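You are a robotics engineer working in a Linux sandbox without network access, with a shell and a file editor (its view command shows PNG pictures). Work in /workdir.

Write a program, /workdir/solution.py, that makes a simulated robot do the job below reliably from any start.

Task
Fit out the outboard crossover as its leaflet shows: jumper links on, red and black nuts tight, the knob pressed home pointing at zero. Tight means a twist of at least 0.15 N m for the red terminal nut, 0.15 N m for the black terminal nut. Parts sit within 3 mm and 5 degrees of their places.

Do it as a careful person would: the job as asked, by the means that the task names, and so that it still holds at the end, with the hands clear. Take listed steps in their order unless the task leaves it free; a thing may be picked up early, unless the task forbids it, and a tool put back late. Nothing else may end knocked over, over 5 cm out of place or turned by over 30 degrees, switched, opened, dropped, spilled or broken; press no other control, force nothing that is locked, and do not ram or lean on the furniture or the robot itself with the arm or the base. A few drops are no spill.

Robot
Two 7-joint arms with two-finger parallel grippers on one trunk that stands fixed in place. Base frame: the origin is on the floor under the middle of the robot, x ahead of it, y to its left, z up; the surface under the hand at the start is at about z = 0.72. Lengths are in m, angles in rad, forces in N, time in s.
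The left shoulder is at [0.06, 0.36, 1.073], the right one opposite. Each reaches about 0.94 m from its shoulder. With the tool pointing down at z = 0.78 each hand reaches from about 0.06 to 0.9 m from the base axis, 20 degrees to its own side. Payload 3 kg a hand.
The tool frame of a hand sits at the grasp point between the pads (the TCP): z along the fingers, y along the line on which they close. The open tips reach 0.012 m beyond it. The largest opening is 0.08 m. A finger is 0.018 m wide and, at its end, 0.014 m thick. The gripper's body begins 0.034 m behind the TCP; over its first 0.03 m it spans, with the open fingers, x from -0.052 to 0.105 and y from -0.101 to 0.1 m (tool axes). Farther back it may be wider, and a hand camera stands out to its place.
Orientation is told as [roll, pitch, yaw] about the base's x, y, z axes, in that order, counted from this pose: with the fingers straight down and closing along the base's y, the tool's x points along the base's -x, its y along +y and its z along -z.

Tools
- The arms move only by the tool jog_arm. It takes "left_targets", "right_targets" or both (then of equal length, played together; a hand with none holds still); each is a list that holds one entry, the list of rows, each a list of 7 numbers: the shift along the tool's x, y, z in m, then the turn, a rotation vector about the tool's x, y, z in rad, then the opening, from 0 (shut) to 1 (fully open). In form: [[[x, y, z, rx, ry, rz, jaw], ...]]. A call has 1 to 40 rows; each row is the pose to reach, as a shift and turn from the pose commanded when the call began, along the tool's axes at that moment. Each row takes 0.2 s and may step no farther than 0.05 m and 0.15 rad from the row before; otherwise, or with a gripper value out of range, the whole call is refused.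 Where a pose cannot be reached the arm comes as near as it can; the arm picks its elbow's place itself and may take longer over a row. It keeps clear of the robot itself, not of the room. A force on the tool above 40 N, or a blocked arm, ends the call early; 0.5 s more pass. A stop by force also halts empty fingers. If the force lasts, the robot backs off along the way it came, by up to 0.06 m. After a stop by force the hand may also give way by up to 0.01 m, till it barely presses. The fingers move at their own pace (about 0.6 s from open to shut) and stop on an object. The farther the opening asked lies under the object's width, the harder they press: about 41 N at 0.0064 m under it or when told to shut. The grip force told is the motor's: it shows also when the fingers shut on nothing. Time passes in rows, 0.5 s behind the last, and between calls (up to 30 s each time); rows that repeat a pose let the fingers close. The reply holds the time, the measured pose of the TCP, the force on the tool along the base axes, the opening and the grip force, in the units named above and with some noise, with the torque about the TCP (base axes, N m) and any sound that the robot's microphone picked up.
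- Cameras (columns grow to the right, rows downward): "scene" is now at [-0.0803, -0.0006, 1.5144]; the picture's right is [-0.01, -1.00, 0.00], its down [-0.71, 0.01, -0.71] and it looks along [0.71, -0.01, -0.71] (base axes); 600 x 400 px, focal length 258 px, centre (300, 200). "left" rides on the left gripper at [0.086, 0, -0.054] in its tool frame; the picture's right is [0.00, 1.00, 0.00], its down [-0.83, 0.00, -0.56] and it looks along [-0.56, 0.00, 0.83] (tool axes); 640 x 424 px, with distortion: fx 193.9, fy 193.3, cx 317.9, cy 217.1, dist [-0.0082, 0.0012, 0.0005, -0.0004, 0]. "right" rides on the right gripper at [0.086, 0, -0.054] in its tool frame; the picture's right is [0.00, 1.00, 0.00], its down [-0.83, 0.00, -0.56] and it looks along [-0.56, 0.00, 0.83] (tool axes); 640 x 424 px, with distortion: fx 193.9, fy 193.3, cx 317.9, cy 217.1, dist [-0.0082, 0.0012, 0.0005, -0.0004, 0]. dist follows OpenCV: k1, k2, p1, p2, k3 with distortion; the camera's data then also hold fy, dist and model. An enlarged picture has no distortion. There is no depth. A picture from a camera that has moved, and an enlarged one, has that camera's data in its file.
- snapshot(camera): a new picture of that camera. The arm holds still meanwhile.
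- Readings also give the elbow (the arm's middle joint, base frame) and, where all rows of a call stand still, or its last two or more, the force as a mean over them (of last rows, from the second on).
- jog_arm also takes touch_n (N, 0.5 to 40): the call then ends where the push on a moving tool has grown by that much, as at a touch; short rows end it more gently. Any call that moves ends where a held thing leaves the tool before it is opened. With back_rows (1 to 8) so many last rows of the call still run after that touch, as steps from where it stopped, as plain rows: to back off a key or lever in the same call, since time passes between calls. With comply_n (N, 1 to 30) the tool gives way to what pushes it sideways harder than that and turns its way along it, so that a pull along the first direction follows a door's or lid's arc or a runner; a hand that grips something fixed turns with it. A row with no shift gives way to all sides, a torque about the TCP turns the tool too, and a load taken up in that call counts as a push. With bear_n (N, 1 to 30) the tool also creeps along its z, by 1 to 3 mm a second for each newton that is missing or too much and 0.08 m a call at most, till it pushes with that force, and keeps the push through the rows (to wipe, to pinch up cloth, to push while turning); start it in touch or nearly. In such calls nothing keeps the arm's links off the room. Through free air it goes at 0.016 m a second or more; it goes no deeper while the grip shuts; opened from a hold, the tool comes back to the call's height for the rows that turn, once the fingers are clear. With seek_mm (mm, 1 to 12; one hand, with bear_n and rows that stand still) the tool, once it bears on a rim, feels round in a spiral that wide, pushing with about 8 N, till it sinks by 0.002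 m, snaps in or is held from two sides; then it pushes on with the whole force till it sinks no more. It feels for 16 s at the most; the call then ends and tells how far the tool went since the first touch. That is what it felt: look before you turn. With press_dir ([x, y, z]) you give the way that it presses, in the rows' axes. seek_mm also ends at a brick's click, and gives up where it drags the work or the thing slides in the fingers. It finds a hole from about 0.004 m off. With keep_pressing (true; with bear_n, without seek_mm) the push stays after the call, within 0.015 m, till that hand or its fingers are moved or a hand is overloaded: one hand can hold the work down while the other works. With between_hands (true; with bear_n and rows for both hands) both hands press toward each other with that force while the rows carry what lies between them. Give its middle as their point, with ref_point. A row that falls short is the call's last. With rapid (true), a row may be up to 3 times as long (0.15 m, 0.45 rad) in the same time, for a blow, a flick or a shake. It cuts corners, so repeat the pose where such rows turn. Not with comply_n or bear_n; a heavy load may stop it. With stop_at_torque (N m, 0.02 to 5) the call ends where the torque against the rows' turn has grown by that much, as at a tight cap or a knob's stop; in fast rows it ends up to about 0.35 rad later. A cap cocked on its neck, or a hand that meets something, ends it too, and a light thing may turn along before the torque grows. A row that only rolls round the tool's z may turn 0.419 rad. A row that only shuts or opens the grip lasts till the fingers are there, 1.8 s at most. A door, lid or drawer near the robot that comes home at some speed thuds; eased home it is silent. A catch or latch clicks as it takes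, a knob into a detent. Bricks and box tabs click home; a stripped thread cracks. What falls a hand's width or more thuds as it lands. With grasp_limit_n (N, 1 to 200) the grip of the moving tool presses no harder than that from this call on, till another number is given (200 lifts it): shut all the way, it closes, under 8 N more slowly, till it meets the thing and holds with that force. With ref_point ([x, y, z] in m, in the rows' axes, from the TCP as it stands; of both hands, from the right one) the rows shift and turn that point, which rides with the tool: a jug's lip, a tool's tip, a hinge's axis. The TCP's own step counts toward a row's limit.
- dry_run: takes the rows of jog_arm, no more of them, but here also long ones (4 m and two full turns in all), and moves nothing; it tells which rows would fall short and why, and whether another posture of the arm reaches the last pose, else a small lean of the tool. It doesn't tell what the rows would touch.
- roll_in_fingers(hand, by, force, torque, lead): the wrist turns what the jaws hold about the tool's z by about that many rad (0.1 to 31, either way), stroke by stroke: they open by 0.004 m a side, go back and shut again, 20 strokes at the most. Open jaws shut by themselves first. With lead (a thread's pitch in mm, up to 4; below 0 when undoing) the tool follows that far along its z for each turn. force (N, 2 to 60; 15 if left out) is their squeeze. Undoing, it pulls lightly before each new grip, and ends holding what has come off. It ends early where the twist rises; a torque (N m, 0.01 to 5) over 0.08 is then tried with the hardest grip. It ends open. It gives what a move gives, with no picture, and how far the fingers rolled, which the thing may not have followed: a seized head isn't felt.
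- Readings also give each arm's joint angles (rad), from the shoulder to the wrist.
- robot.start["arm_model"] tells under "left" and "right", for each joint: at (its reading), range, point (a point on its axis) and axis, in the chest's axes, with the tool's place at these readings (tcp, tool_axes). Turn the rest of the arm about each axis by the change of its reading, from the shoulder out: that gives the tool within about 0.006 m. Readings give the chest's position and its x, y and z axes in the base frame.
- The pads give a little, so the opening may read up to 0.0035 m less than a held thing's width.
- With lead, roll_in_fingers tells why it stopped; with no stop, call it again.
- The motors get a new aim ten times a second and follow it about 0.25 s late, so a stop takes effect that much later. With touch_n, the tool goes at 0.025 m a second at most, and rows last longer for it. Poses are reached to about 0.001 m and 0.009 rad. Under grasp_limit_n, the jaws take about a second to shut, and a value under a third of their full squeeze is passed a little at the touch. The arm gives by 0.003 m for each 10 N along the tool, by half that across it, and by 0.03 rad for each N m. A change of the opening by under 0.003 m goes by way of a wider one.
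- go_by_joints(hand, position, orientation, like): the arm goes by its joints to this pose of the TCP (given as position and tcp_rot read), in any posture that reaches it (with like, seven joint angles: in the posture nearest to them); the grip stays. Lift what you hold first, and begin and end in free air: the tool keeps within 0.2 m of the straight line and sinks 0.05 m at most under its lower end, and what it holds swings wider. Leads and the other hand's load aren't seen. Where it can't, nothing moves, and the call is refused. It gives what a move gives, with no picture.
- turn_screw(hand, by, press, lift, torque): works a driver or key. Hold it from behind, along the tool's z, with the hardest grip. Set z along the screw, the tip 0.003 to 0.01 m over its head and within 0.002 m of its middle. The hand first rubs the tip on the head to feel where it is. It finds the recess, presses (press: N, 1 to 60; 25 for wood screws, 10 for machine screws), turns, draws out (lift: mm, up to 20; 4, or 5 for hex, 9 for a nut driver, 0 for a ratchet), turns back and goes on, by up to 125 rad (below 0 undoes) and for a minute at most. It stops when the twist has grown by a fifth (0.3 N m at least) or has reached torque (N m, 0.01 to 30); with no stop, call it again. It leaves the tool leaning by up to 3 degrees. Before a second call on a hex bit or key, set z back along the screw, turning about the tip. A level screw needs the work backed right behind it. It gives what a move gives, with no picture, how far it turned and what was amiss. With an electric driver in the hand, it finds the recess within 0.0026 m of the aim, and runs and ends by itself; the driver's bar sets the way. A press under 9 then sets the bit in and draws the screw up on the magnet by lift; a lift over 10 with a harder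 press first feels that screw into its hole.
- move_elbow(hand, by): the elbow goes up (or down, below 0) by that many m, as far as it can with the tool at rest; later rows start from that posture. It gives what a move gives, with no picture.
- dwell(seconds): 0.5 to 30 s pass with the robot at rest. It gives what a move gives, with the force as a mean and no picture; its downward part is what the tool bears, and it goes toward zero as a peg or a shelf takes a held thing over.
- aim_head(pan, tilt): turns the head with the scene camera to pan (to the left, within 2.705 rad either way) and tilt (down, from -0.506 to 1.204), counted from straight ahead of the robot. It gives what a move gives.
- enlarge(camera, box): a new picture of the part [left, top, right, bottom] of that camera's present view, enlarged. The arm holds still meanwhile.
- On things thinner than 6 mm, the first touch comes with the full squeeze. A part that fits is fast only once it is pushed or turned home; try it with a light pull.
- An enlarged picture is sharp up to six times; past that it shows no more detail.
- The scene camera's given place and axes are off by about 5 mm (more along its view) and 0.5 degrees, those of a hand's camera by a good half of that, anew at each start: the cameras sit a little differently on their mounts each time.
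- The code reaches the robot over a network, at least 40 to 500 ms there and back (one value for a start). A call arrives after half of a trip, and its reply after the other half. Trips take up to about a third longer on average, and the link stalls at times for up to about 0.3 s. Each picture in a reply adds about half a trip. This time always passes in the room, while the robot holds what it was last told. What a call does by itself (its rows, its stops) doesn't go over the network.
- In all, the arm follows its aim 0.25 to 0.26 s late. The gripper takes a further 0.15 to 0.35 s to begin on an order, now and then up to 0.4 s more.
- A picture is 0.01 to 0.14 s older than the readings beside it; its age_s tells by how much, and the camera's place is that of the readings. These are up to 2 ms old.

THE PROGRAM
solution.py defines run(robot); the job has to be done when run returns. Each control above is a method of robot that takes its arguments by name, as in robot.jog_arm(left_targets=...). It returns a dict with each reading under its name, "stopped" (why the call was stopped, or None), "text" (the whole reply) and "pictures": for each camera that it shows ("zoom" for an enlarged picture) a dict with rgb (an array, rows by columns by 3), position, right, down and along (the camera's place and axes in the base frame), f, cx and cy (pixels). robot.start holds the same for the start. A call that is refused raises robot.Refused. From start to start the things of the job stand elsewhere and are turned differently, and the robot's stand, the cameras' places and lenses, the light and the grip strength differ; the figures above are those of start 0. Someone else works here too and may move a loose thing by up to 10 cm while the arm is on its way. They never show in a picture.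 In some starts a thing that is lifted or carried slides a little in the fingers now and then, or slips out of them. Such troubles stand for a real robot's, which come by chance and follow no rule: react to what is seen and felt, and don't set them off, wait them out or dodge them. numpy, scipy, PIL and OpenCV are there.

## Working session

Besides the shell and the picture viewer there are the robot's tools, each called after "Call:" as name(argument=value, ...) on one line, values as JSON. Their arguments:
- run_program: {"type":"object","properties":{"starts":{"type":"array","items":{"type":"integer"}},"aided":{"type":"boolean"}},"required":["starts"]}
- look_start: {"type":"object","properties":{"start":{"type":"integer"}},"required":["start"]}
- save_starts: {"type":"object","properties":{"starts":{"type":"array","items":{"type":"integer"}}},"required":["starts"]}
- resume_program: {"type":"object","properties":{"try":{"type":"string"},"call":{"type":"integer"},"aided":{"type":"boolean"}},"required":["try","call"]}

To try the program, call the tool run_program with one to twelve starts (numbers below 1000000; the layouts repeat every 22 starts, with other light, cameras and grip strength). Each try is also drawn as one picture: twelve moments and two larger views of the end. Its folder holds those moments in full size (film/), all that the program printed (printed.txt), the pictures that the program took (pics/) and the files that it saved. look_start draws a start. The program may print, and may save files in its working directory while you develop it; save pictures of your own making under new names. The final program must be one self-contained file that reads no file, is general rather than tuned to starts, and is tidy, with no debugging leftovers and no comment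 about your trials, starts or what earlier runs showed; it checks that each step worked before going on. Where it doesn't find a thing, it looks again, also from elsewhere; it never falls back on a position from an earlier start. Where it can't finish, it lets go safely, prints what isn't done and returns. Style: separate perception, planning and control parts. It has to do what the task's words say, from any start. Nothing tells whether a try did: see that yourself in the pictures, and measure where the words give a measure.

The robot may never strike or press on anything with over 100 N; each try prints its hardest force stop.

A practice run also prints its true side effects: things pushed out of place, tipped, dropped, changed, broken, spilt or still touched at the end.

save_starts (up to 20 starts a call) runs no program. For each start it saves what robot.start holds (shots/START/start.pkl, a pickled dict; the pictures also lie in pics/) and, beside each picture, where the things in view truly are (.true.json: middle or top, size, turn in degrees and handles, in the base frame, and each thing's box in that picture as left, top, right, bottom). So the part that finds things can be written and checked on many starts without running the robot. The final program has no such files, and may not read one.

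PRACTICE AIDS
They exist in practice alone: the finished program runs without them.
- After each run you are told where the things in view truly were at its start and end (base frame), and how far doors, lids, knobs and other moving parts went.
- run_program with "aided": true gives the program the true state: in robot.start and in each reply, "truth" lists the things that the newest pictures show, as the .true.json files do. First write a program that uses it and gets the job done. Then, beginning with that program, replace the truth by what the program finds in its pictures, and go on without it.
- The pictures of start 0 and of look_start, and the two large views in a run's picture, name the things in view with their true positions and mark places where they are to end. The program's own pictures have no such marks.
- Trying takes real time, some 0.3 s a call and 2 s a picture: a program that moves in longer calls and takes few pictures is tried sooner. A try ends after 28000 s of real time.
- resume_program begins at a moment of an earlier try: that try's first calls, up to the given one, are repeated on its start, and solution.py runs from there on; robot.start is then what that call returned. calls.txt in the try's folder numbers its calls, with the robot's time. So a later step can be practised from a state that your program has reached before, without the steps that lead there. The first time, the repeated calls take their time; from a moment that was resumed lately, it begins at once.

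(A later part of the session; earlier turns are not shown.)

View /tmp/m.png

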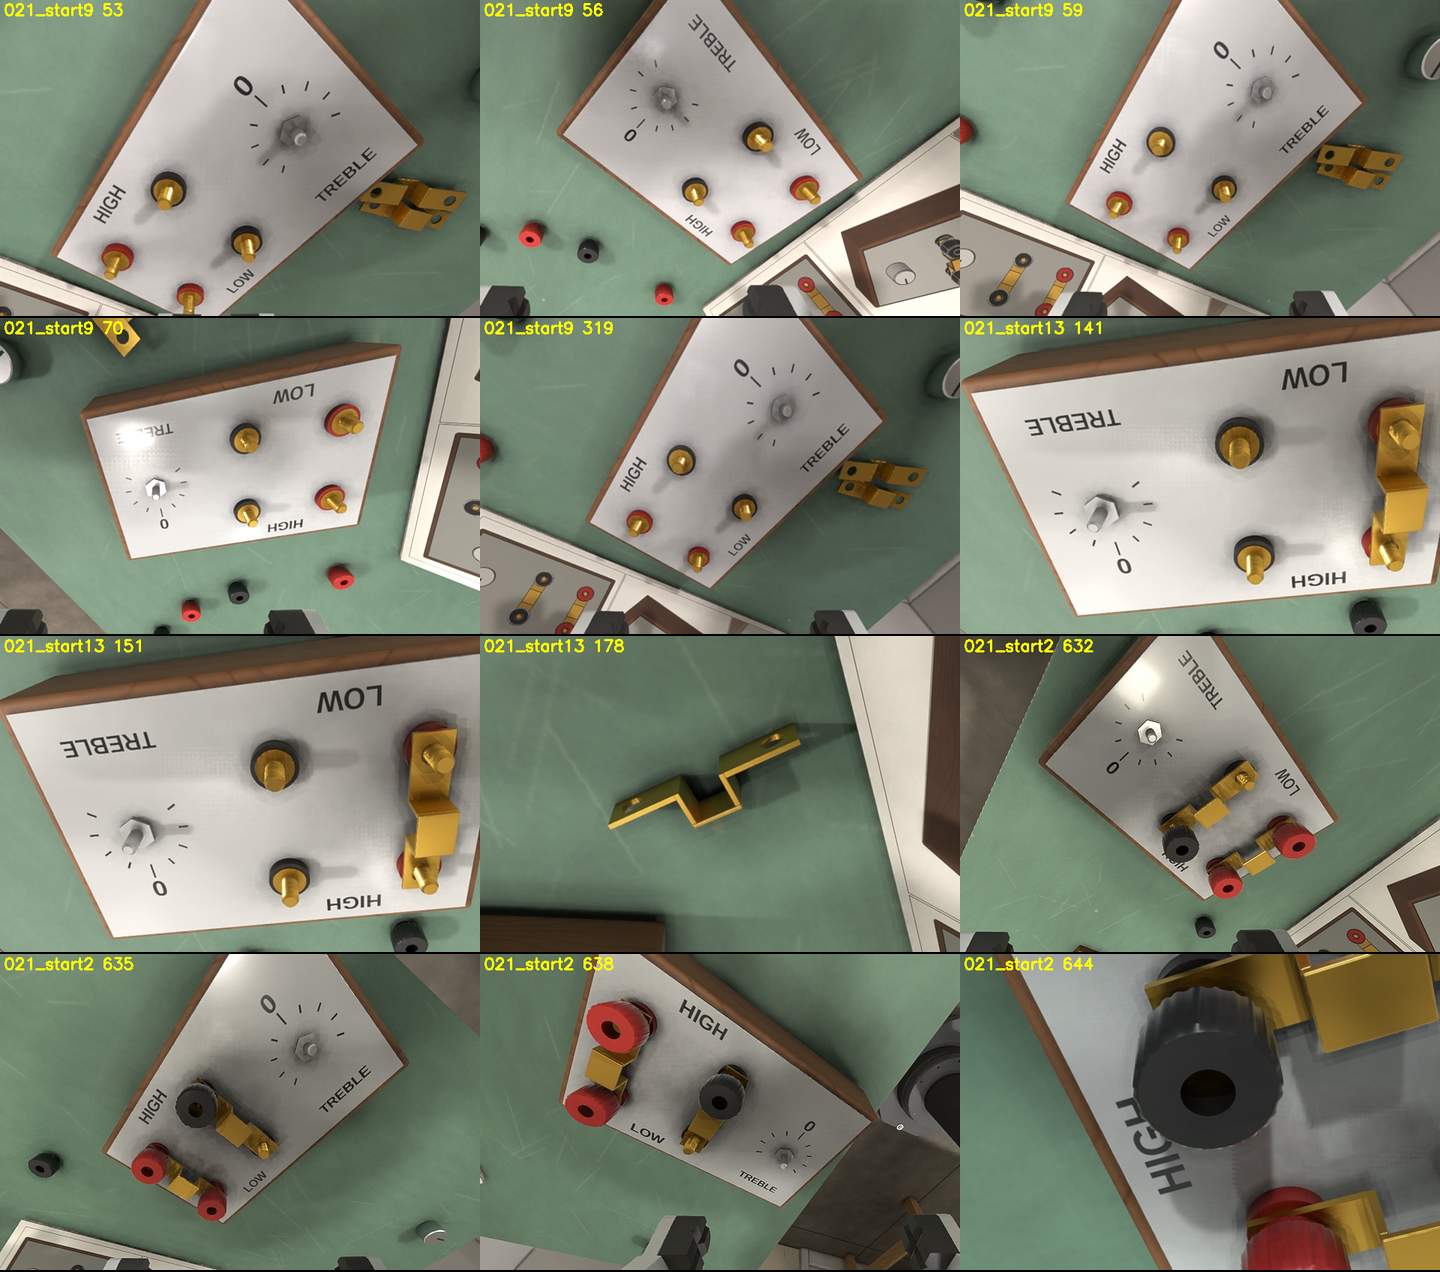

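```bash
cd /workdir/dev; wc -l src/*; cat build.sh; cat src/00_head.py src/10_things.py
```

```text
   66 src/00_head.py
  247 src/10_things.py
  208 src/20_vision.py
  315 src/30_survey.py
  545 src/40_plan.py
  182 src/50_control.py
  502 src/60_job.py
 2065 total
#!/bin/bash
# build.sh [dev]: joins the sources; with "dev" the logging hooks are appended
cd /workdir/dev
python3 - "$@" <<'P'
import glob,sys
text='\n\n'.join(open(f).read() for f in sorted(glob.glob('src/*.py')))
open('sol.py','w').write(text)
extra=''.join('\n\n'+open(f+'.py').read() for f in sys.argv[1:] if f!='lib')
if 'lib' not in sys.argv: open('../solution.py','w').write(text+extra)
P
"""Fits out the outboard crossover: two jumper links, four terminal nuts and the treble knob.

The file has five parts: the things and their measures, perception (pictures to poses),
planning (poses to grasps and routes), control (the arms), and the job that ties them together.
Lengths are in metres, angles in radians, forces in newtons; a pose is a 4 x 4 matrix.
"""
from dataclasses import dataclass, field, replace
from functools import cached_property, partial
from itertools import islice, product

import cv2
import numpy as np
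from scipy.optimize import least_squares
from scipy.spatial.transform import Rotation


class Trouble(Exception):
    """A step did not go as planned; the job looks afresh and tries it again."""


def make_pose(position=(0, 0, 0), yaw=0.0, turn=None):
    """Pose at a position, turned by a rotation vector and then about the vertical."""
    pose = np.eye(4)
    pose[:2, :2] = [[np.cos(yaw), -np.sin(yaw)], [np.sin(yaw), np.cos(yaw)]]
    if turn is not None:
        pose[:3, :3] = pose[:3, :3] @ Rotation.from_rotvec(turn).as_matrix()
    pose[:3, 3] = position
    return pose


def inverse(pose):
    return np.linalg.inv(pose)


def transform(pose, points):
    return np.asarray(points) @ pose[:3, :3].T + pose[:3, 3]


def yaw_of(pose):
    """The turn about the vertical, told by the pose's y axis."""
    return float(np.arctan2(-pose[0, 1], pose[1, 1]))


def tilt_of(pose):
    return float(np.arccos(np.clip(pose[2, 2], -1, 1)))


def wrap(angle):
    return (angle + np.pi) % (2 * np.pi) - np.pi


def length(vectors):
    return np.linalg.norm(vectors, axis=-1)


def unit(vectors):
    return vectors / np.maximum(length(vectors), 1e-9)[..., None]


def heading(angle):
    return np.array([np.cos(angle), np.sin(angle)])


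def grid(*axes):
    """All combinations of the values along each axis, one per row."""
    return np.stack(np.meshgrid(*axes, indexing="ij"), -1).reshape(-1, len(axes))
# ======================================================================================
# The things and their measures
# ======================================================================================

BENCH_Z = 0.72
PLATE_Z = BENCH_Z + 0.058

# The box's frame lies in the middle of its top plate: x toward the dial, y toward the "0".
BOX_HALF = (0.100, 0.066)
PLATE_HALF = (0.095, 0.061)
RED_X, BLACK_X, POST_Y = -0.0682, -0.0061, 0.029
POST_RADIUS, POST_TOP, SHOULDER_TOP = 0.0039, 0.0207, 0.00575
SHAFT_XY, SHAFT_TOP = (0.060, -0.004), 0.0161

# A part's frame lies in the middle of its underside; a link's length and the pointer run along y.
LINK_HALF, LINK_SHEET, HAT_HALF, LINK_HEIGHT = (0.0081, 0.0382), 0.002, 0.010, 0.0155
NUT_RADIUS, NUT_HEIGHT = 0.0119, 0.020
KNOB_RADIUS, KNOB_HEIGHT = 0.014, 0.0192

# The leaflet's frame lies in the middle of its lower edge, with x pointing into the leaflet.
LEAFLET_HALF, LEAFLET_HEIGHT, LEAFLET_SLOPE = 0.212, 0.265, 1.73


class Shape:
    """Cylinders and blocks that hide what lies behind them, and the edges that show on them."""

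    def __init__(self, spacing=0.0015):
        self.spacing = spacing
        self.cylinders, self.blocks, self.outlined, self.curves = [], [], [], []

    def add_cylinder(self, x, y, bottom, top, radius, outline=None):
        """`outline` is the range of heights over which its sides show as straight edges."""
        self.cylinders.append((x, y, bottom, top, radius))
        if outline:
            self.outlined.append((x, y, *outline, radius))

    def add_block(self, corner, opposite):
        self.blocks.append((np.minimum(corner, opposite), np.maximum(corner, opposite)))

    def add_ring(self, x, y, z, radius):
        angles = np.linspace(0, 2 * np.pi, max(12, int(2 * np.pi * radius / self.spacing)), endpoint=False)
        cos, sin, zero = np.cos(angles), np.sin(angles), np.zeros_like(angles)
        self.curves.append((np.c_[x + radius * cos, y + radius * sin, z + zero], np.c_[-sin, cos, zero]))

    def add_lines(self, *corners, spacing=None):
        self.curves += [self._line(a, b, spacing) for a, b in zip(corners, corners[1:])]

    def _line(self, start, end, spacing=None):
        span = np.subtract(end, start)
        count = max(1, round(length(span) / (spacing or self.spacing)))
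        return start + np.outer((np.arange(count) + 0.5) / count, span), np.tile(unit(span), (count, 1))

    def edges(self, eye):
        """Points on the edges and the edges' directions there, as seen from `eye`."""
        curves = list(self.curves)
        for x, y, bottom, top, radius in self.outlined:
            away = eye[:2] - (x, y)
            spread = np.arccos(radius / max(length(away), 1.01 * radius))
            for angle in np.arctan2(away[1], away[0]) + np.array([-spread, spread]):
                foot = (x, y) + radius * heading(angle)
                curves.append(self._line((*foot, bottom), (*foot, top), self.spacing / 2))
        return np.vstack([c[0] for c in curves]), np.vstack([c[1] for c in curves])

    def hides(self, points, eye, skin=1e-4):
        """Which points have some of this shape between them and the eye."""
        rays = eye - points
        rays = np.where(np.abs(rays) < 1e-9, 1e-9, rays)
        hidden = np.zeros(len(points), bool)
        for low, high in self.blocks:
            a, b = (low + skin - points) / rays, (high - skin - points) / rays
            hidden |= np.maximum(np.minimum(a, b).max(1), 0) < np.minimum(np.maximum(a, b).min(1), 1)
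        flat = (rays[:, :2] ** 2).sum(1)
        for x, y, bottom, top, radius in self.cylinders:
            offset = points[:, :2] - (x, y)
            middle = -(offset * rays[:, :2]).sum(1) / flat
            half = np.sqrt(np.maximum(middle ** 2 - ((offset ** 2).sum(1) - (radius - skin) ** 2) / flat, 0))
            a, b = (bottom + skin - points[:, 2]) / rays[:, 2], (top - skin - points[:, 2]) / rays[:, 2]
            enter = np.maximum(np.maximum(middle - half, np.minimum(a, b)), 0)
            hidden |= enter < np.minimum(np.minimum(middle + half, np.maximum(a, b)), 1)
        return hidden

    @cached_property
    def hulls(self):
        """The corner points of each solid."""
        circle = heading(np.linspace(0, 2 * np.pi, 16, endpoint=False)).T
        rounds = [np.array([(*((x, y) + radius * c), z) for c in circle for z in (bottom, top)])
                  for x, y, bottom, top, radius in self.cylinders]
        return rounds + [grid(*zip(low, high)) for low, high in self.blocks]

    @cached_property
    def corners(self):
        return np.vstack(self.hulls)

    def top_at(self, points, margin):
        """How high the shape, widened by a margin, stands at each point's place; -1 beside it."""
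        places = points[:, :2]
        tops = [np.where(length(places - (x, y)) < radius + margin, top, -1) for x, y, _, top, radius in self.cylinders]
        tops += [np.where(((places > low[:2] - margin) & (places < high[:2] + margin)).all(1), high[2], -1)
                 for low, high in self.blocks]
        return np.max(tops, 0)


def posts_shape():
    shape = Shape(0.002)
    for x, y in product((RED_X, BLACK_X), (-POST_Y, POST_Y)):
        shape.add_cylinder(x, y, -0.001, 0.0044, 0.0099)
        shape.add_cylinder(x, y, 0, SHOULDER_TOP, 0.0082)
        shape.add_cylinder(x, y, 0, POST_TOP - 0.001, POST_RADIUS, outline=(0.011, POST_TOP - 0.002))
        for z, radius in ((0, 0.0099), (0.0044, 0.0099), (SHOULDER_TOP, 0.0082), (POST_TOP, 0.003)):
            shape.add_ring(x, y, z, radius)
    return shape


def box_shape():
    shape = posts_shape()
    a, b = PLATE_HALF
    shape.add_lines((-a, -b, 0), (a, -b, 0), (a, b, 0), (-a, b, 0), (-a, -b, 0), spacing=0.003)
    shape.add_block((-BOX_HALF[0], -BOX_HALF[1], BENCH_Z - PLATE_Z), (*BOX_HALF, 0))
    shape.add_cylinder(*SHAFT_XY, 0, SHAFT_TOP - 0.001, 0.003, outline=(0.006, SHAFT_TOP - 0.002))
    shape.add_ring(*SHAFT_XY, SHAFT_TOP, 0.002)
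    return shape


def box_outline():
    """Blocks round the box and all that is to be fitted on it."""
    shape = Shape()
    shape.add_block((-BOX_HALF[0], -BOX_HALF[1], BENCH_Z - PLATE_Z), (*BOX_HALF, 0))
    shape.add_block((RED_X - NUT_RADIUS, -POST_Y - NUT_RADIUS, 0), (BLACK_X + NUT_RADIUS, POST_Y + NUT_RADIUS, 0.028))
    shape.add_cylinder(*SHAFT_XY, 0, 0.024, KNOB_RADIUS)
    return shape


def leaflet_shape():
    """A stack of thin blocks along the leaning sheet."""
    shape = Shape()
    for x in np.arange(0, LEAFLET_HEIGHT / LEAFLET_SLOPE, 0.003):
        shape.add_block((x - 0.003, -LEAFLET_HALF, x * LEAFLET_SLOPE), (x + 0.006, LEAFLET_HALF, x * LEAFLET_SLOPE + 0.005))
    return shape


def link_shape():
    shape = Shape()
    half, end = LINK_HALF
    inner, under = HAT_HALF - LINK_SHEET, LINK_HEIGHT - LINK_SHEET
    shape.add_block((-half, -HAT_HALF, under), (half, HAT_HALF, LINK_HEIGHT))
    for s in (-1, 1):
        shape.add_block((-half, s * inner, 0), (half, s * end, LINK_SHEET))
        shape.add_block((-half, s * inner, 0), (half, s * HAT_HALF, LINK_HEIGHT))
        shape.add_ring(0, s * POST_Y, LINK_SHEET, 0.00426)
        profile = [(0, LINK_HEIGHT), (HAT_HALF, LINK_HEIGHT), (HAT_HALF, LINK_SHEET), (end, LINK_SHEET),
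                   (end, 0), (inner, 0), (inner, under), (0, under)]
        for x in (-half, half):
            shape.add_lines(*[(x, s * y, z) for y, z in profile])
        for y, z in profile[1:-1]:
            shape.add_lines((-half, s * y, z), (half, s * y, z))
    return shape


def nut_shape():
    shape = Shape()
    shape.add_cylinder(0, 0, 0.0057, NUT_HEIGHT - 0.001, NUT_RADIUS - 0.0002)
    shape.add_cylinder(0, 0, 0.0057, NUT_HEIGHT, 0.011)
    shape.add_cylinder(0, 0, 0, 0.006, 0.0079)
    shape.outlined.append((0, 0, 0.0067, NUT_HEIGHT - 0.001, NUT_RADIUS))
    for z, radius in ((NUT_HEIGHT, 0.00433), (NUT_HEIGHT, 0.011), (0.0057, 0.0117), (0, 0.0079), (0, 0.00433)):
        shape.add_ring(0, 0, z, radius)
    return shape


def knob_shape():
    shape = Shape()
    shape.add_cylinder(0, 0, 0, KNOB_HEIGHT - 0.0012, KNOB_RADIUS, outline=(0.001, KNOB_HEIGHT - 0.002))
    shape.add_cylinder(0, 0, 0, KNOB_HEIGHT, 0.013)
    for z, radius in ((KNOB_HEIGHT, 0.013), (KNOB_HEIGHT - 0.0012, KNOB_RADIUS), (0, KNOB_RADIUS), (0, 0.0042)):
        shape.add_ring(0, 0, z, radius)
    return shape


def hand_shape(gap):
    """The fingers and the gripper's body in the tool frame, as the hand's camera sees them."""
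    shape = Shape()
    for s in (-1, 1):
        shape.add_block((-0.0095, s * (gap / 2 - 0.0003), -0.006), (0.0095, s * (gap / 2 + 0.0155), 0.013))
        shape.add_block((-0.012, s * (gap / 2 + 0.003), -0.04), (0.012, s * (gap / 2 + 0.029), -0.004))
    shape.add_block((-0.033, -0.105, -0.1), (0.033, 0.105, -0.032))
    return shape


@dataclass(frozen=True, eq=False)
class Kind:
    """A kind of loose part."""
    name: str
    shape: Shape
    colour: str
    height: float
    radius: float       # of the circle round its footprint
    width: float        # between the pads
    grip_z: float       # the TCP's height over its underside
    seat_z: float       # its underside's height over the plate once it is fitted
    pin_top: float      # height of the post or shaft that it goes onto


POSTS, BOX, BOX_OUTLINE, LEAFLET = posts_shape(), box_shape(), box_outline(), leaflet_shape()
LINK = Kind("jumper link", link_shape(), "brass", LINK_HEIGHT, 0.039, 0.016, 0.0165, SHOULDER_TOP, POST_TOP)
RED_NUT = Kind("red nut", nut_shape(), "red", NUT_HEIGHT, NUT_RADIUS, 0.0233, 0.023, SHOULDER_TOP + LINK_SHEET, POST_TOP)
BLACK_NUT = replace(RED_NUT, name="black nut", colour="black")
KNOB = Kind("knob", knob_shape(), "grey", KNOB_HEIGHT, KNOB_RADIUS, 0.0272, 0.021, 0.0037, SHAFT_TOP)
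NUTS = (RED_NUT, BLACK_NUT)
UPRIGHT, ON_NECK, ON_SIDE, UPSIDE_DOWN = 0.0, 0.82, np.pi / 2, np.pi


def look_alikes(kind):
    return (BLACK_NUT, KNOB) if kind in (BLACK_NUT, KNOB) else (kind,)


def resting_tilts(kind):
    return (UPRIGHT, UPSIDE_DOWN, ON_SIDE, -ON_SIDE) + (ON_NECK, -ON_NECK) * (kind in NUTS)


def resting_pose(kind, place, yaw, tilt=UPRIGHT):
    """The pose of a part that rests with its middle over a place, tipped about its y axis."""
    pose = make_pose(yaw=yaw, turn=(0, tilt, 0)) @ make_pose((0, 0, -kind.height / 2))
    return make_pose(np.subtract(place, (0, 0, transform(pose, kind.shape.corners)[:, 2].min()))) @ pose


@dataclass(frozen=True, eq=False)
class Site:
    """A place on the box where a part belongs."""
    name: str
    kind: Kind
    x: float
    y: float

    def pose(self, box, height=None):
        """The part's pose when seated, or with its underside at that height over the plate."""
        return box @ make_pose((self.x, self.y, self.kind.seat_z if height is None else height))


SITES = (
    Site("the link on the red posts", LINK, RED_X, 0),
    Site("the link on the black posts", LINK, BLACK_X, 0),
    Site("the red HIGH nut", RED_NUT, RED_X, POST_Y),
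    Site("the red LOW nut", RED_NUT, RED_X, -POST_Y),
    Site("the black HIGH nut", BLACK_NUT, BLACK_X, POST_Y),
    Site("the black LOW nut", BLACK_NUT, BLACK_X, -POST_Y),
    Site("the knob", KNOB, *SHAFT_XY),
)
```

```bash
cd /workdir/dev; cat src/20_vision.py
```

```text
# ======================================================================================
# Perception: pictures, and shapes fitted to their edges
# ======================================================================================

GREY_ON_BENCH = np.array([0.20, 0.135])     # log(R/G) and log(B/G) of grey, less the bench's
EDGE_WEIGHTS = np.array([0.7, 1.2, 0.9], np.float32)
EDGE_CONTRAST = 0.035
EDGE_NOISE = 0.0005
ON_A_SURFACE = (0.05, 0.05, 0, 0, 0, 0.5)   # how freely a fit may shift and turn a shape
LYING = (0.05, 0.05, 0.001, 0.06, 0.06, 0.5)
IN_SPACE = (0.01, 0.01, 0.01, 0.02, 0.02, 0.05)


class Picture:
    """A pinhole picture whose camera has the given pose (right, down, along) in the base frame."""

    def __init__(self, rgb, pose, focal, centre, hand=None):
        self.rgb, self.pose, self.focal, self.centre = rgb, pose, focal, np.asarray(centre) - 0.5
        self.hand = hand
        self.size = np.array(rgb.shape[1::-1])
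        logs = np.log(cv2.GaussianBlur(rgb.astype(np.float32), (0, 0), 0.8) + 10)
        self.tones = np.dstack([logs.mean(2), logs[..., 0] - logs[..., 1], logs[..., 2] - logs[..., 1]])

    @property
    def eye(self):
        return self.pose[:3, 3]

    def project(self, points):
        local = (np.asarray(points) - self.eye) @ self.pose[:3, :3]
        return self.centre + self.focal * local[..., :2] / np.maximum(local[..., 2:], 1e-3)

    def pixel_size(self, points):
        return (np.asarray(points) - self.eye) @ self.pose[:3, 2] / self.focal

    def rays(self, pixels):
        flat = (pixels - self.centre) / self.focal
        return flat @ self.pose[:3, :2].T + self.pose[:3, 2]

    def at_height(self, pixels, z):
        rays = self.rays(pixels)
        return self.eye + rays * ((z - self.eye[2]) / np.minimum(rays[..., 2:], -1e-3))

    def contains(self, pixels, border=3):
        return ((pixels >= border) & (pixels < self.size - border)).all(-1)

    def sample(self, image, pixels):
        """Values of an image of this size at rows by columns of pixel places; 0 outside it."""
        return cv2.remap(image, np.clip(pixels, -9, 9999).astype(np.float32), None, cv2.INTER_LINEAR)

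    def silhouette(self, *bodies, grow=0):
        """Mask of the pixels that the (shape, pose) bodies cover."""
        mask = np.zeros(self.rgb.shape[:2], np.uint8)
        for shape, pose in bodies:
            for hull in shape.hulls:
                corners = np.clip(self.project(transform(pose, hull)), -3e4, 3e4)
                cv2.fillConvexPoly(mask, cv2.convexHull(corners.round().astype(np.int32)), 1)
        return cv2.dilate(mask, disc(grow)) > 0

    @cached_property
    def hand_mask(self):
        return self.silhouette(*[self.hand] if self.hand else [], grow=0.05 * self.focal)

    @cached_property
    def tint(self):
        """Each pixel's colour against grey, judged by the green of the bench."""
        colour = self.tones[..., 1:]
        greenish = (colour[..., 0] < -0.11) & (colour[..., 1] < -0.05)
        if greenish.sum() < 500:
            return colour + 0.18 - GREY_ON_BENCH
        return colour - np.median(colour[greenish], 0) - GREY_ON_BENCH

    @cached_property
    def masks(self):
        strength = length(self.tint)
        hue = np.degrees(np.arctan2(self.tint[..., 1], self.tint[..., 0]))
        bench = length(self.tint + GREY_ON_BENCH) < 0.10
        light, plain = self.tones[..., 0], (strength < 0.13) & ~bench
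        return {"bench": bench,
                "plain": plain,
                "black": plain & (light < np.median(light[bench] if bench.any() else light) - 0.1),
                "brass": (strength > 0.16) & (hue > -112) & (hue < -48),
                "red": (strength > 0.35) & (np.abs(hue) < 22)}


def disc(radius):
    side = 2 * int(round(radius)) + 1
    return cv2.getStructuringElement(cv2.MORPH_ELLIPSE, (side, side))


def visible_edges(picture, shape, pose, others):
    """The edge points in view: their places, directions, pixels and normals in the picture."""
    points, tangents = shape.edges(transform(inverse(pose), picture.eye))
    points, tangents = transform(pose, points), tangents @ pose[:3, :3].T
    shown = picture.contains(picture.project(points))
    for blocker, place in [(shape, pose), *others, *([picture.hand] if picture.hand else [])]:
        into = inverse(place)
        shown &= ~blocker.hides(transform(into, points), transform(into, picture.eye))
    points, tangents = points[shown], tangents[shown]
    pixels = picture.project(points)
    along = unit(picture.project(points + 1e-4 * tangents) - pixels)
    return points, tangents, pixels, along[:, ::-1] * (-1, 1)


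def contrast_across(picture, pixels, normals):
    """Strength of an edge at each of rows by columns of pixels, with one normal to a row."""
    normals = normals[:, None]
    along = normals[..., ::-1] * (1, -1)
    step = sum(picture.sample(picture.tones, pixels + 0.7 * normals + k * along)
               - picture.sample(picture.tones, pixels - 0.7 * normals + k * along) for k in (-1.5, 0, 1.5))
    inside = picture.contains(pixels)
    return length(step * EDGE_WEIGHTS / 3) * inside


def match_edges(picture, shape, pose, others, width):
    """For each edge point in view: the plane through the eye in which the nearest real edge lies."""
    points, tangents, pixels, normals = visible_edges(picture, shape, pose, others)
    if not len(points):
        return points, points, np.zeros(0, bool)
    steps = np.linspace(-1, 1, 41)
    offsets = np.maximum(width / picture.pixel_size(points), 2.0)[:, None] * steps
    contrast = contrast_across(picture, pixels[:, None] + offsets[..., None] * normals[:, None], normals)
    peaks = np.zeros_like(contrast)
    inner = contrast[:, 1:-1]
    peaks[:, 1:-1] = inner * ((inner >= contrast[:, :-2]) & (inner >= contrast[:, 2:]) & (inner > EDGE_CONTRAST))
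    rows, best = np.arange(len(points)), np.argmax(np.sqrt(peaks) * np.exp(-steps ** 2), 1)
    planes = unit(np.cross(picture.rays(pixels + offsets[rows, best, None] * normals), tangents))
    return points, planes, peaks[rows, best] > 0


@dataclass
class Fit:
    pose: np.ndarray
    shown: int          # how many of the shape's edge points are in view
    found: int          # how many of those the pictures bear out

    @property
    def support(self):
        return self.found / max(self.shown, 1)

    @property
    def evidence(self):
        return self.found - 0.6 * self.shown


def fit_shape(pictures, shape, pose, freedom, widths, others=(), axes=np.eye(3), calibrate=False):
    """Move a shape until its edges lie on those in the pictures.

    `freedom` is the expected error of the pose's shift and turn along `axes`, and `widths` are the
    shrinking distances within which edges are sought. With `calibrate`, all pictures' cameras
    are moved too, by one shift and turn in their own axes.
    """
    spread = np.r_[freedom, np.multiply([0.004] * 3 + [0.01] * 3, calibrate)]
    total = np.zeros(12)
    for width in widths:
        slopes, misses, shown = [], [], 0
        for picture in pictures:
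            points, planes, found = match_edges(picture, shape, pose, others, width)
            shown += len(points)
            points, planes, camera = points[found], planes[found], picture.pose[:3, :3]
            misses.append(((points - picture.eye) * planes).sum(1))
            slopes.append(np.c_[planes @ axes, np.cross(points - pose[:3, 3], planes) @ axes,
                                -planes @ camera, -np.cross(points - picture.eye, planes) @ camera])
        slopes, misses = np.vstack(slopes) * spread, np.concatenate(misses)
        pixel = max(picture.pixel_size(pose[:3, 3]) for picture in pictures)
        step = np.zeros(12)
        for _ in range(6):
            weights = 1 / (1 + ((misses + slopes @ step) / max(width / 4, pixel / 2)) ** 2) / EDGE_NOISE ** 2
            step = -np.linalg.solve(slopes.T * weights @ slopes + np.eye(12), slopes.T @ (weights * misses) + total)
        total += step
        change = step * spread
        pose = make_pose(pose[:3, 3] + axes @ change[:3], turn=axes @ change[3:6]) @ make_pose(-pose[:3, 3]) @ pose
        for picture in pictures if calibrate else ():
            picture.pose = picture.pose @ make_pose(change[6:9], turn=change[9:])
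    return Fit(pose, shown, int((np.abs(misses + slopes @ step) < max(0.0003, 0.8 * pixel)).sum()))


def shift_scores(picture, shape, pose, shifts, others=()):
    """For each shift of the pose: how much contrast the shape's edges meet."""
    points, _, _, normals = visible_edges(picture, shape, pose, others)
    if not len(points):
        return np.zeros(len(shifts))
    contrast = contrast_across(picture, picture.project(points[:, None] + shifts), normals)
    return (np.sqrt(np.minimum(contrast, 0.25)) - 0.2).sum(0)


def best_shift(picture, shape, pose, shifts, others=()):
    """The pose shifted by that one of `shifts` at which its edges meet the most contrast."""
    return make_pose(shifts[np.argmax(shift_scores(picture, shape, pose, shifts, others))]) @ pose


def level_shifts(radius, step):
    span = np.arange(-radius, radius + step / 2, step)
    return grid(span, span, [0])


def turned_to_pointer(picture, pose):
    """The knob's pose turned so that its y follows the dark pointer, or None if none shows."""
    angles = np.radians(np.arange(360))
    spokes = np.linspace(0.005, 0.0115, 14)[:, None, None] * heading(angles).T
    face = np.dstack([spokes, np.full(spokes.shape[:2], KNOB_HEIGHT)])
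    light = picture.sample(picture.tones, picture.project(transform(pose, face)))[..., 0].mean(0)
    dark = (np.roll(light, 25) + np.roll(light, -25)) / 2 - light
    peak = int(np.argmax(dark))
    if dark[peak] < 0.2:
        return None
    near = np.arange(-20, 21)
    weights = np.maximum(dark[(peak + near) % 360] - dark[peak] / 2, 0)
    return pose @ make_pose(yaw=np.radians(peak + weights @ near / weights.sum() - 90))
```

```bash
cd /workdir/dev; cat src/30_survey.py
```

```text
# ======================================================================================
# Perception: finding the box, the leaflet and the parts
# ======================================================================================

@dataclass(eq=False)
class Part:
    """A loose part as last seen."""
    kind: Kind
    pose: np.ndarray
    measured: bool = False      # from close by, since the arm last handled anything

    @cached_property
    def middle(self):
        return transform(self.pose, (0, 0, self.kind.height / 2))

    @cached_property
    def corners(self):
        return transform(self.pose, self.kind.shape.corners)

    @cached_property
    def footprint(self):
        """The pose and the half sides of a level rectangle round it."""
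        frame = make_pose(self.middle, yaw_of(self.pose))
        return frame, np.abs(transform(inverse(frame), self.corners)[:, :2]).max(0)

    @property
    def xy(self):
        return self.middle[:2]

    @property
    def upright(self):
        return tilt_of(self.pose) < 0.03

    @property
    def on_box(self):
        return self.middle[2] > PLATE_Z

    @property
    def surface_z(self):
        return PLATE_Z if self.on_box else BENCH_Z

    def moved(self, motion):
        return Part(self.kind, motion @ self.pose)


def level_cells(middle, radius, step, z):
    """A square of points at one height, as an array of rows (x) by columns (y)."""
    span = np.arange(-radius, radius + step / 2, step)
    return grid(middle[0] + span, middle[1] + span, [z]).reshape(len(span), len(span), 3)


def match_template(layers, cells, radius, yaws, template):
    """The best score and pose for a flat template; it maps x and y to weights, one per layer."""
    step = cells[1, 0, 0] - cells[0, 0, 0]
    offsets = level_cells((0, 0), step * round(radius / step), step, 0)
    best = (-np.inf, None)
    for yaw in yaws:
        local = transform(make_pose(yaw=-yaw), offsets)
        kernels = template(local[..., 0], local[..., 1])
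        score = sum(cv2.filter2D(layer, -1, kernel.astype(np.float32), borderType=cv2.BORDER_CONSTANT)
                    for layer, kernel in zip(layers, kernels))
        place = np.unravel_index(np.argmax(score), score.shape)
        if score[place] > best[0]:
            best = (score[place], make_pose(cells[place], yaw))
    return best


def find_box(picture, middle, radius, fitted=()):
    """Search a square round `middle` for the grey plate in its brown rim; the box's pose or None."""
    def template(x, y):
        out = np.maximum(np.abs(x) - PLATE_HALF[0], np.abs(y) - PLATE_HALF[1])
        inside, border, rim = out < 0, (out < 0) & (out > -0.007), (out > 0.001) & (out < 0.007)
        return [(inside / inside.sum() + border / border.sum()) / 4 - rim / rim.sum() / 2]

    plain = np.where(picture.masks["plain"], 1, -1).astype(np.float32)
    plain[picture.hand_mask] = 0
    cells = level_cells(middle, radius + 0.12, 0.003, PLATE_Z)
    layer = picture.sample(plain, picture.project(cells))
    score, pose = match_template([layer], cells, 0.13, np.radians(np.arange(0, 180, 3)), template)
    if score < 0.35:
        return None
    fits = [fit_box([picture], pose @ make_pose(yaw=yaw), fitted, (0.005, 0.004, 0.003, 0.002)) for yaw in (0, np.pi)]
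    ends = grid(np.linspace(-0.008, 0.008, 5) + RED_X, np.linspace(-0.04, 0.04, 21), [0.004])[None]
    colourful = [-picture.sample(plain, picture.project(transform(fit.pose, ends))).mean() for fit in fits]
    best = max(zip(fits, colourful), key=lambda pair: pair[0].support + pair[1] / 4)[0]
    return best.pose if best.support > 0.3 else None


def fitted_bodies(box, fitted):
    return [(site.kind.shape, site.pose(box)) for site in fitted]


def fit_box(pictures, box, fitted, widths=(), others=(), calibrate=False):
    return fit_shape(pictures, BOX, box, ON_A_SURFACE, (*widths, 0.0015, 0.001, 0.0007, 0.0005),
                     [*fitted_bodies(box, fitted), *others], calibrate=calibrate)


def calibrate_camera(pictures, box, fitted):
    """Correct the pictures' cameras by one shift and turn, so that they agree on the box; its fit, or None."""
    corners = grid(*[(-half, half) for half in PLATE_HALF], (0, POST_TOP))
    seen = []
    for picture in pictures:
        pose = find_box(picture, box[:2, 3], 0.05, fitted)
        if pose is not None:
            starts = [make_pose(back * unit(pose[:3, 3] - picture.eye)) @ pose for back in np.linspace(-0.014, 0.014, 5)]
            fit = max((fit_shape([picture], BOX, start, IN_SPACE, (0.004, 0.003, 0.002, 0.0015, 0.001, 0.0007),
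                                 fitted_bodies(start, fitted)) for start in starts), key=lambda fit: fit.evidence)
            seen += [(picture, fit.pose)] * (fit.support > 0.6)
    if len(seen) < 2:
        return None

    def unpacked(values):
        return make_pose(0.004 * values[:3], turn=0.01 * values[3:6]), seen[0][1] @ make_pose((*values[6:8], 0), values[8])

    def misses(values):
        mounting, pose = unpacked(values)
        level = make_pose((*pose[:2, 3], PLATE_Z), yaw_of(pose))
        gaps = [transform(picture.pose @ mounting @ inverse(picture.pose) @ own, corners) - transform(level, corners)
                for picture, own in seen]
        return np.r_[np.ravel(gaps) / 0.002, values[:6]]

    mounting, pose = unpacked(least_squares(misses, np.zeros(9)).x)
    for picture in pictures:
        picture.pose = picture.pose @ mounting
    return fit_box(pictures, make_pose((*pose[:2, 3], PLATE_Z), yaw_of(pose)), fitted, (0.003, 0.002), calibrate=True)


def find_leaflet(picture, box):
    """The pose of the leaflet's lower edge, where white paper rises from the bench, or None."""
    def template(x, y):
        within = np.abs(y) < LEAFLET_HALF
        front, back = within & (x < -0.003) & (x > -0.015), within & (x > 0.003) & (x < 0.015)
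        ends = (np.abs(y) > LEAFLET_HALF + 0.004) & (np.abs(y) < LEAFLET_HALF + 0.03) & (x > 0) & (x < 0.012)
        return 0.4 * front / front.sum() + 0.2 * ends / ends.sum(), 0.4 * back / back.sum()

    bench, light = picture.masks["bench"], picture.tones[..., 0]
    paper = (length(picture.tint) < 0.2) & (light > np.median(light[bench]) + 0.1) & ~bench
    unseen = picture.silhouette((BOX, box), grow=3)
    cells = level_cells(box[:2, 3], 0.55, 0.004, BENCH_Z)
    layers = [picture.sample(np.where(unseen, 0.7, mask).astype(np.float32), picture.project(cells))
              for mask in (bench, paper)]
    score, pose = match_template(layers, cells, 0.25, np.radians(np.arange(-130, 130, 2)), template)
    return pose if score > 0.72 else None


def blobs(mask, millimetre, thinnest):
    """The mask's patches of about a part's size, without what is thinner than so many millimetres."""
    mask = cv2.morphologyEx(mask.astype(np.uint8), cv2.MORPH_CLOSE, disc(millimetre))
    mask = cv2.morphologyEx(mask, cv2.MORPH_OPEN, disc(max(1, millimetre * thinnest / 2)))
    count, labels, stats, _ = cv2.connectedComponentsWithStats(mask)
    return [(labels == label).astype(np.uint8) for label in range(1, count)
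            if 120 < stats[label, cv2.CC_STAT_AREA] / millimetre ** 2 < 6000]


def find_parts(picture, box, leaflet):
    """The loose parts on the bench, roughly placed: blobs of their colour and size amid green."""
    masks, light = picture.masks, picture.tones[..., 0]
    covered = picture.silhouette((BOX, box), grow=2) | picture.hand_mask
    paper = picture.silhouette(*[(LEAFLET, leaflet)] * (leaflet is not None), grow=2)
    millimetre = 0.001 / picture.pixel_size(picture.at_height(picture.size / 2, BENCH_Z))
    parts = []
    for kind, mask in ((LINK, masks["brass"]), (RED_NUT, masks["red"]), (None, masks["plain"] & ~paper),
                       (BLACK_NUT, masks["black"])):
        for blob in blobs(mask & ~covered, millimetre, 2 if kind is LINK else 5):
            around = cv2.dilate(blob, disc(8 * millimetre + 2)) > cv2.dilate(blob, disc(3 * millimetre + 1))
            green = around & ~covered & masks["bench"]
            if green.sum() < max(0.5 * (around & ~covered & ~paper).sum(), 0.2 * around.sum(), 10):
                continue
            lighter = np.median(light[blob > 0]) - np.percentile(light[green], 60)
            part = part_from_blob(picture, kind or (KNOB if lighter > -0.15 else BLACK_NUT), np.argwhere(blob)[:, ::-1])
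            if part and not any(length(part.xy - other.xy) < 0.022 for other in parts if other.kind in look_alikes(part.kind)):
                parts.append(part)
    return parts


def find_on_box(pictures, box, fitted, kind):
    """The places on the box's plate at which a loose part of that kind seems to lie, the likeliest first."""
    known = [(BOX, box), *fitted_bodies(box, fitted)]
    if kind is KNOB:        # as grey as the plate, so only its edges tell
        tiles = [Part(kind, box @ make_pose(place)) for place in grid((-0.064, 0, 0.064), (-0.032, 0.032), [0])]
        fits = [fit_resting(pictures, kind, tile, tilt, known, 0.033) for tile in tiles for tilt in resting_tilts(kind)]
        return [Part(kind, fit.pose) for fit in sorted(fits, key=lambda fit: -fit.evidence) if fit.support > 0.5]
    patches = sorted((patch for picture in pictures for patch in patches_on_box(picture, box, fitted, kind)), key=len)
    return [Part(kind, make_pose((*cv2.minAreaRect(points)[0], PLATE_Z), lengthwise_yaw(points))) for points in patches[::-1]]


def patches_on_box(picture, box, fitted, kind):
    """The level points of each patch on the plate that has the kind's colour and belongs to nothing fixed."""
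    millimetre = 0.001 / picture.pixel_size(box[:3, 3])
    pixels = grid(*map(np.arange, picture.size[::-1]))[:, ::-1].reshape(*picture.size[::-1], 2)
    places = picture.at_height(pixels, PLATE_Z + 0.011)
    plate = (np.abs(transform(inverse(box), picture.at_height(pixels, PLATE_Z))[..., :2]) < PLATE_HALF).all(-1)
    plate &= ~picture.silhouette((POSTS, box), *fitted_bodies(box, fitted), grow=1.5 * millimetre) & ~picture.hand_mask
    light = picture.tones[..., 0]
    mask = picture.masks["plain"] & (light < np.median(light[plate]) - 0.6) if kind is BLACK_NUT else picture.masks[kind.colour]
    patches = blobs(mask & plate, millimetre, 2 if kind is LINK else 7)
    if kind is LINK and patches:    # the posts cut it into pieces
        patches = [sum(patches)]
    return [places[patch > 0][:, :2].astype(np.float32) for patch in patches]


def lengthwise_yaw(points):
    """The yaw of a frame whose y runs along the level points."""
    return np.arctan2(*np.linalg.eigh(np.cov(points.T))[1][::-1, 0])


def part_from_blob(picture, kind, pixels):
    """An upright part where the pixels are, or None if they are not of its size."""
    points = picture.at_height(pixels, BENCH_Z + {LINK: 0.005, KNOB: 0.015}.get(kind, 0.011))[:, :2]
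    middle, sides, _ = cv2.minAreaRect(points.astype(np.float32))
    narrow, long = sorted(sides)
    if kind is LINK:
        fits = 0.045 < long < 0.095 and 0.009 < narrow < 0.042
    else:
        fits = 0.016 < long < 0.052 and 0.012 < narrow < 0.036
    return Part(kind, make_pose((*middle, BENCH_Z), lengthwise_yaw(points))) if fits else None


def occupied(points, bodies, margin):
    """Which points lie in or under the (shape, pose) bodies, each widened by a margin."""
    taken = np.zeros(len(points), bool)
    for shape, pose in bodies:
        local = transform(inverse(pose), points)
        taken |= shape.top_at(local, margin) > local[:, 2]
    return taken


def fit_resting(pictures, kind, guess, tilt, others, radius):
    """The best fit of a part that rests in one way, within a radius of a guess."""
    lying = tilt not in (UPRIGHT, UPSIDE_DOWN)
    yaws = yaw_of(guess.pose) + np.linspace(-0.3, 0.3, 7) if kind is LINK else np.arange(12 if lying else 1) * np.pi / 12
    place = np.array([*guess.xy, guess.surface_z])
    poses = [resting_pose(kind, place, yaw, tilt) for yaw in yaws]
    shifts = level_shifts(radius, max(0.001, radius / 22))
    blockers = () if guess.on_box else others
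    scores = np.array([sum(shift_scores(picture, kind.shape, pose, shifts, blockers) for picture in pictures) for pose in poses])
    scores[:, occupied(place + (0, 0, 0.008) + shifts, others, 0.45 * kind.height)] = -np.inf
    freedom = LYING if lying else ON_A_SURFACE if kind is LINK else (*ON_A_SURFACE[:5], 0)
    fits = []
    for _ in range(3):
        turn, shift = np.unravel_index(np.argmax(scores), scores.shape)
        scores[turn, length(shifts - shifts[shift]) < 0.004] = -np.inf
        fits.append(fit_shape(pictures, kind.shape, make_pose(shifts[shift]) @ poses[turn], freedom,
                              (0.002, 0.0015, 0.001, 0.0007, 0.0005), others))
    return max(fits, key=lambda fit: fit.evidence)


def measure_part(pictures, guess, others, expected):
    """The part near a guess as close pictures show it best, and the share of its edges that they bear out.

    If the `expected` part has been laid on its side, a fit that faces the same way is preferred.
    """
    def merit(fit):
        return fit.evidence + 0.1 * fit.shown * (not expected.upright) * (fit.pose[:3, 2] @ expected.pose[:3, 2] > 0.7)

    radius = 0.015 if guess.on_box else 0.008
    options = []
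    for kind, tilt in [(kind, tilt) for kind in look_alikes(guess.kind) for tilt in resting_tilts(kind)]:
        fit = fit_resting(pictures, kind, guess, tilt, others, radius)
        if kind is KNOB and tilt == UPRIGHT:
            fit.pose = turned_to_pointer(pictures[-1], fit.pose)
        if fit.pose is not None:
            options.append((fit, kind))
    fit, kind = max(options, key=lambda option: merit(option[0]))
    return Part(kind, fit.pose, True), fit.support


def measure_held(picture, kind, tool, grip):
    """The held part's pose in the tool frame, sought near `grip`; None if it is not found there."""
    span = np.arange(-0.006, 0.0061, 0.0005)
    slides = grid(span[9:-9], [0], span) @ tool[:3, :3].T
    pose = best_shift(picture, kind.shape, tool @ grip, slides)
    freedom = (0.002, 0.0003, 0.002, 0.004, 0.05, 0.004)
    fit = fit_shape([picture], kind.shape, pose, freedom, (0.0015, 0.001, 0.0007, 0.0005, 0.0005), axes=tool[:3, :3])
    pose = turned_to_pointer(picture, fit.pose) if kind is KNOB else fit.pose
    return inverse(tool) @ pose if fit.support > 0.4 and pose is not None else None


def measure_on_site(picture, site, box, fitted):
    """The pose, in the box's frame, of the part that is on a site at any height; None if bare."""
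    kind = site.kind
    others = [(BOX, box), *fitted_bodies(box, [other for other in fitted if other is not site])]
    heights = np.arange(-0.001, kind.pin_top - kind.seat_z + 0.001, 0.0004)
    pose = best_shift(picture, kind.shape, site.pose(box), grid([0], [0], heights), others)
    freedom = (0.0003, 0.0003, 0.005, 0.05 if kind is LINK else 0.01, 0.01, 0.01)
    fit = fit_shape([picture], kind.shape, pose, freedom, (0.001, 0.0007, 0.0005, 0.0005), others, box[:3, :3])
    pose = turned_to_pointer(picture, fit.pose) if kind is KNOB else fit.pose
    return inverse(box) @ pose if fit.support > 0.5 and pose is not None else None


class BenchMap:
    """How far each point of the bench is from its edge and from things that are not the job's."""
    STEP = 0.005

    def __init__(self, picture, box, parts):
        cells = level_cells(box[:2, 3], 0.6, self.STEP, BENCH_Z)
        pixels = picture.project(cells)
        self.corner = cells[0, 0, :2]
        green = cv2.morphologyEx(picture.sample(picture.masks["bench"].astype(np.uint8), pixels), cv2.MORPH_OPEN, disc(3))
        top = cv2.fillConvexPoly(np.zeros_like(green), cv2.convexHull(cv2.findNonZero(green)), 1)
        known = picture.silhouette((BOX, box), *[(part.kind.shape, part.pose) for part in parts], grow=12)
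        strange = picture.sample((~picture.masks["bench"] & ~known).astype(np.uint8), pixels)
        clutter = cv2.morphologyEx(strange & cv2.erode(top, disc(2)), cv2.MORPH_OPEN, disc(1))
        self.to_edge = self.STEP * cv2.distanceTransform(top, cv2.DIST_L2, 5)
        self.to_clutter = self.STEP * cv2.distanceTransform(1 - clutter, cv2.DIST_L2, 5)

    def read(self, layer, points):
        index = np.clip(np.round((points[..., :2] - self.corner) / self.STEP).astype(int), 0, len(layer) - 1)
        return layer[index[..., 0], index[..., 1]]

    def room_at(self, points):
        return np.minimum(self.read(self.to_edge, points), self.read(self.to_clutter, points))

    def cluttered(self, points):
        return self.read(self.to_clutter, points) < 0.008
```

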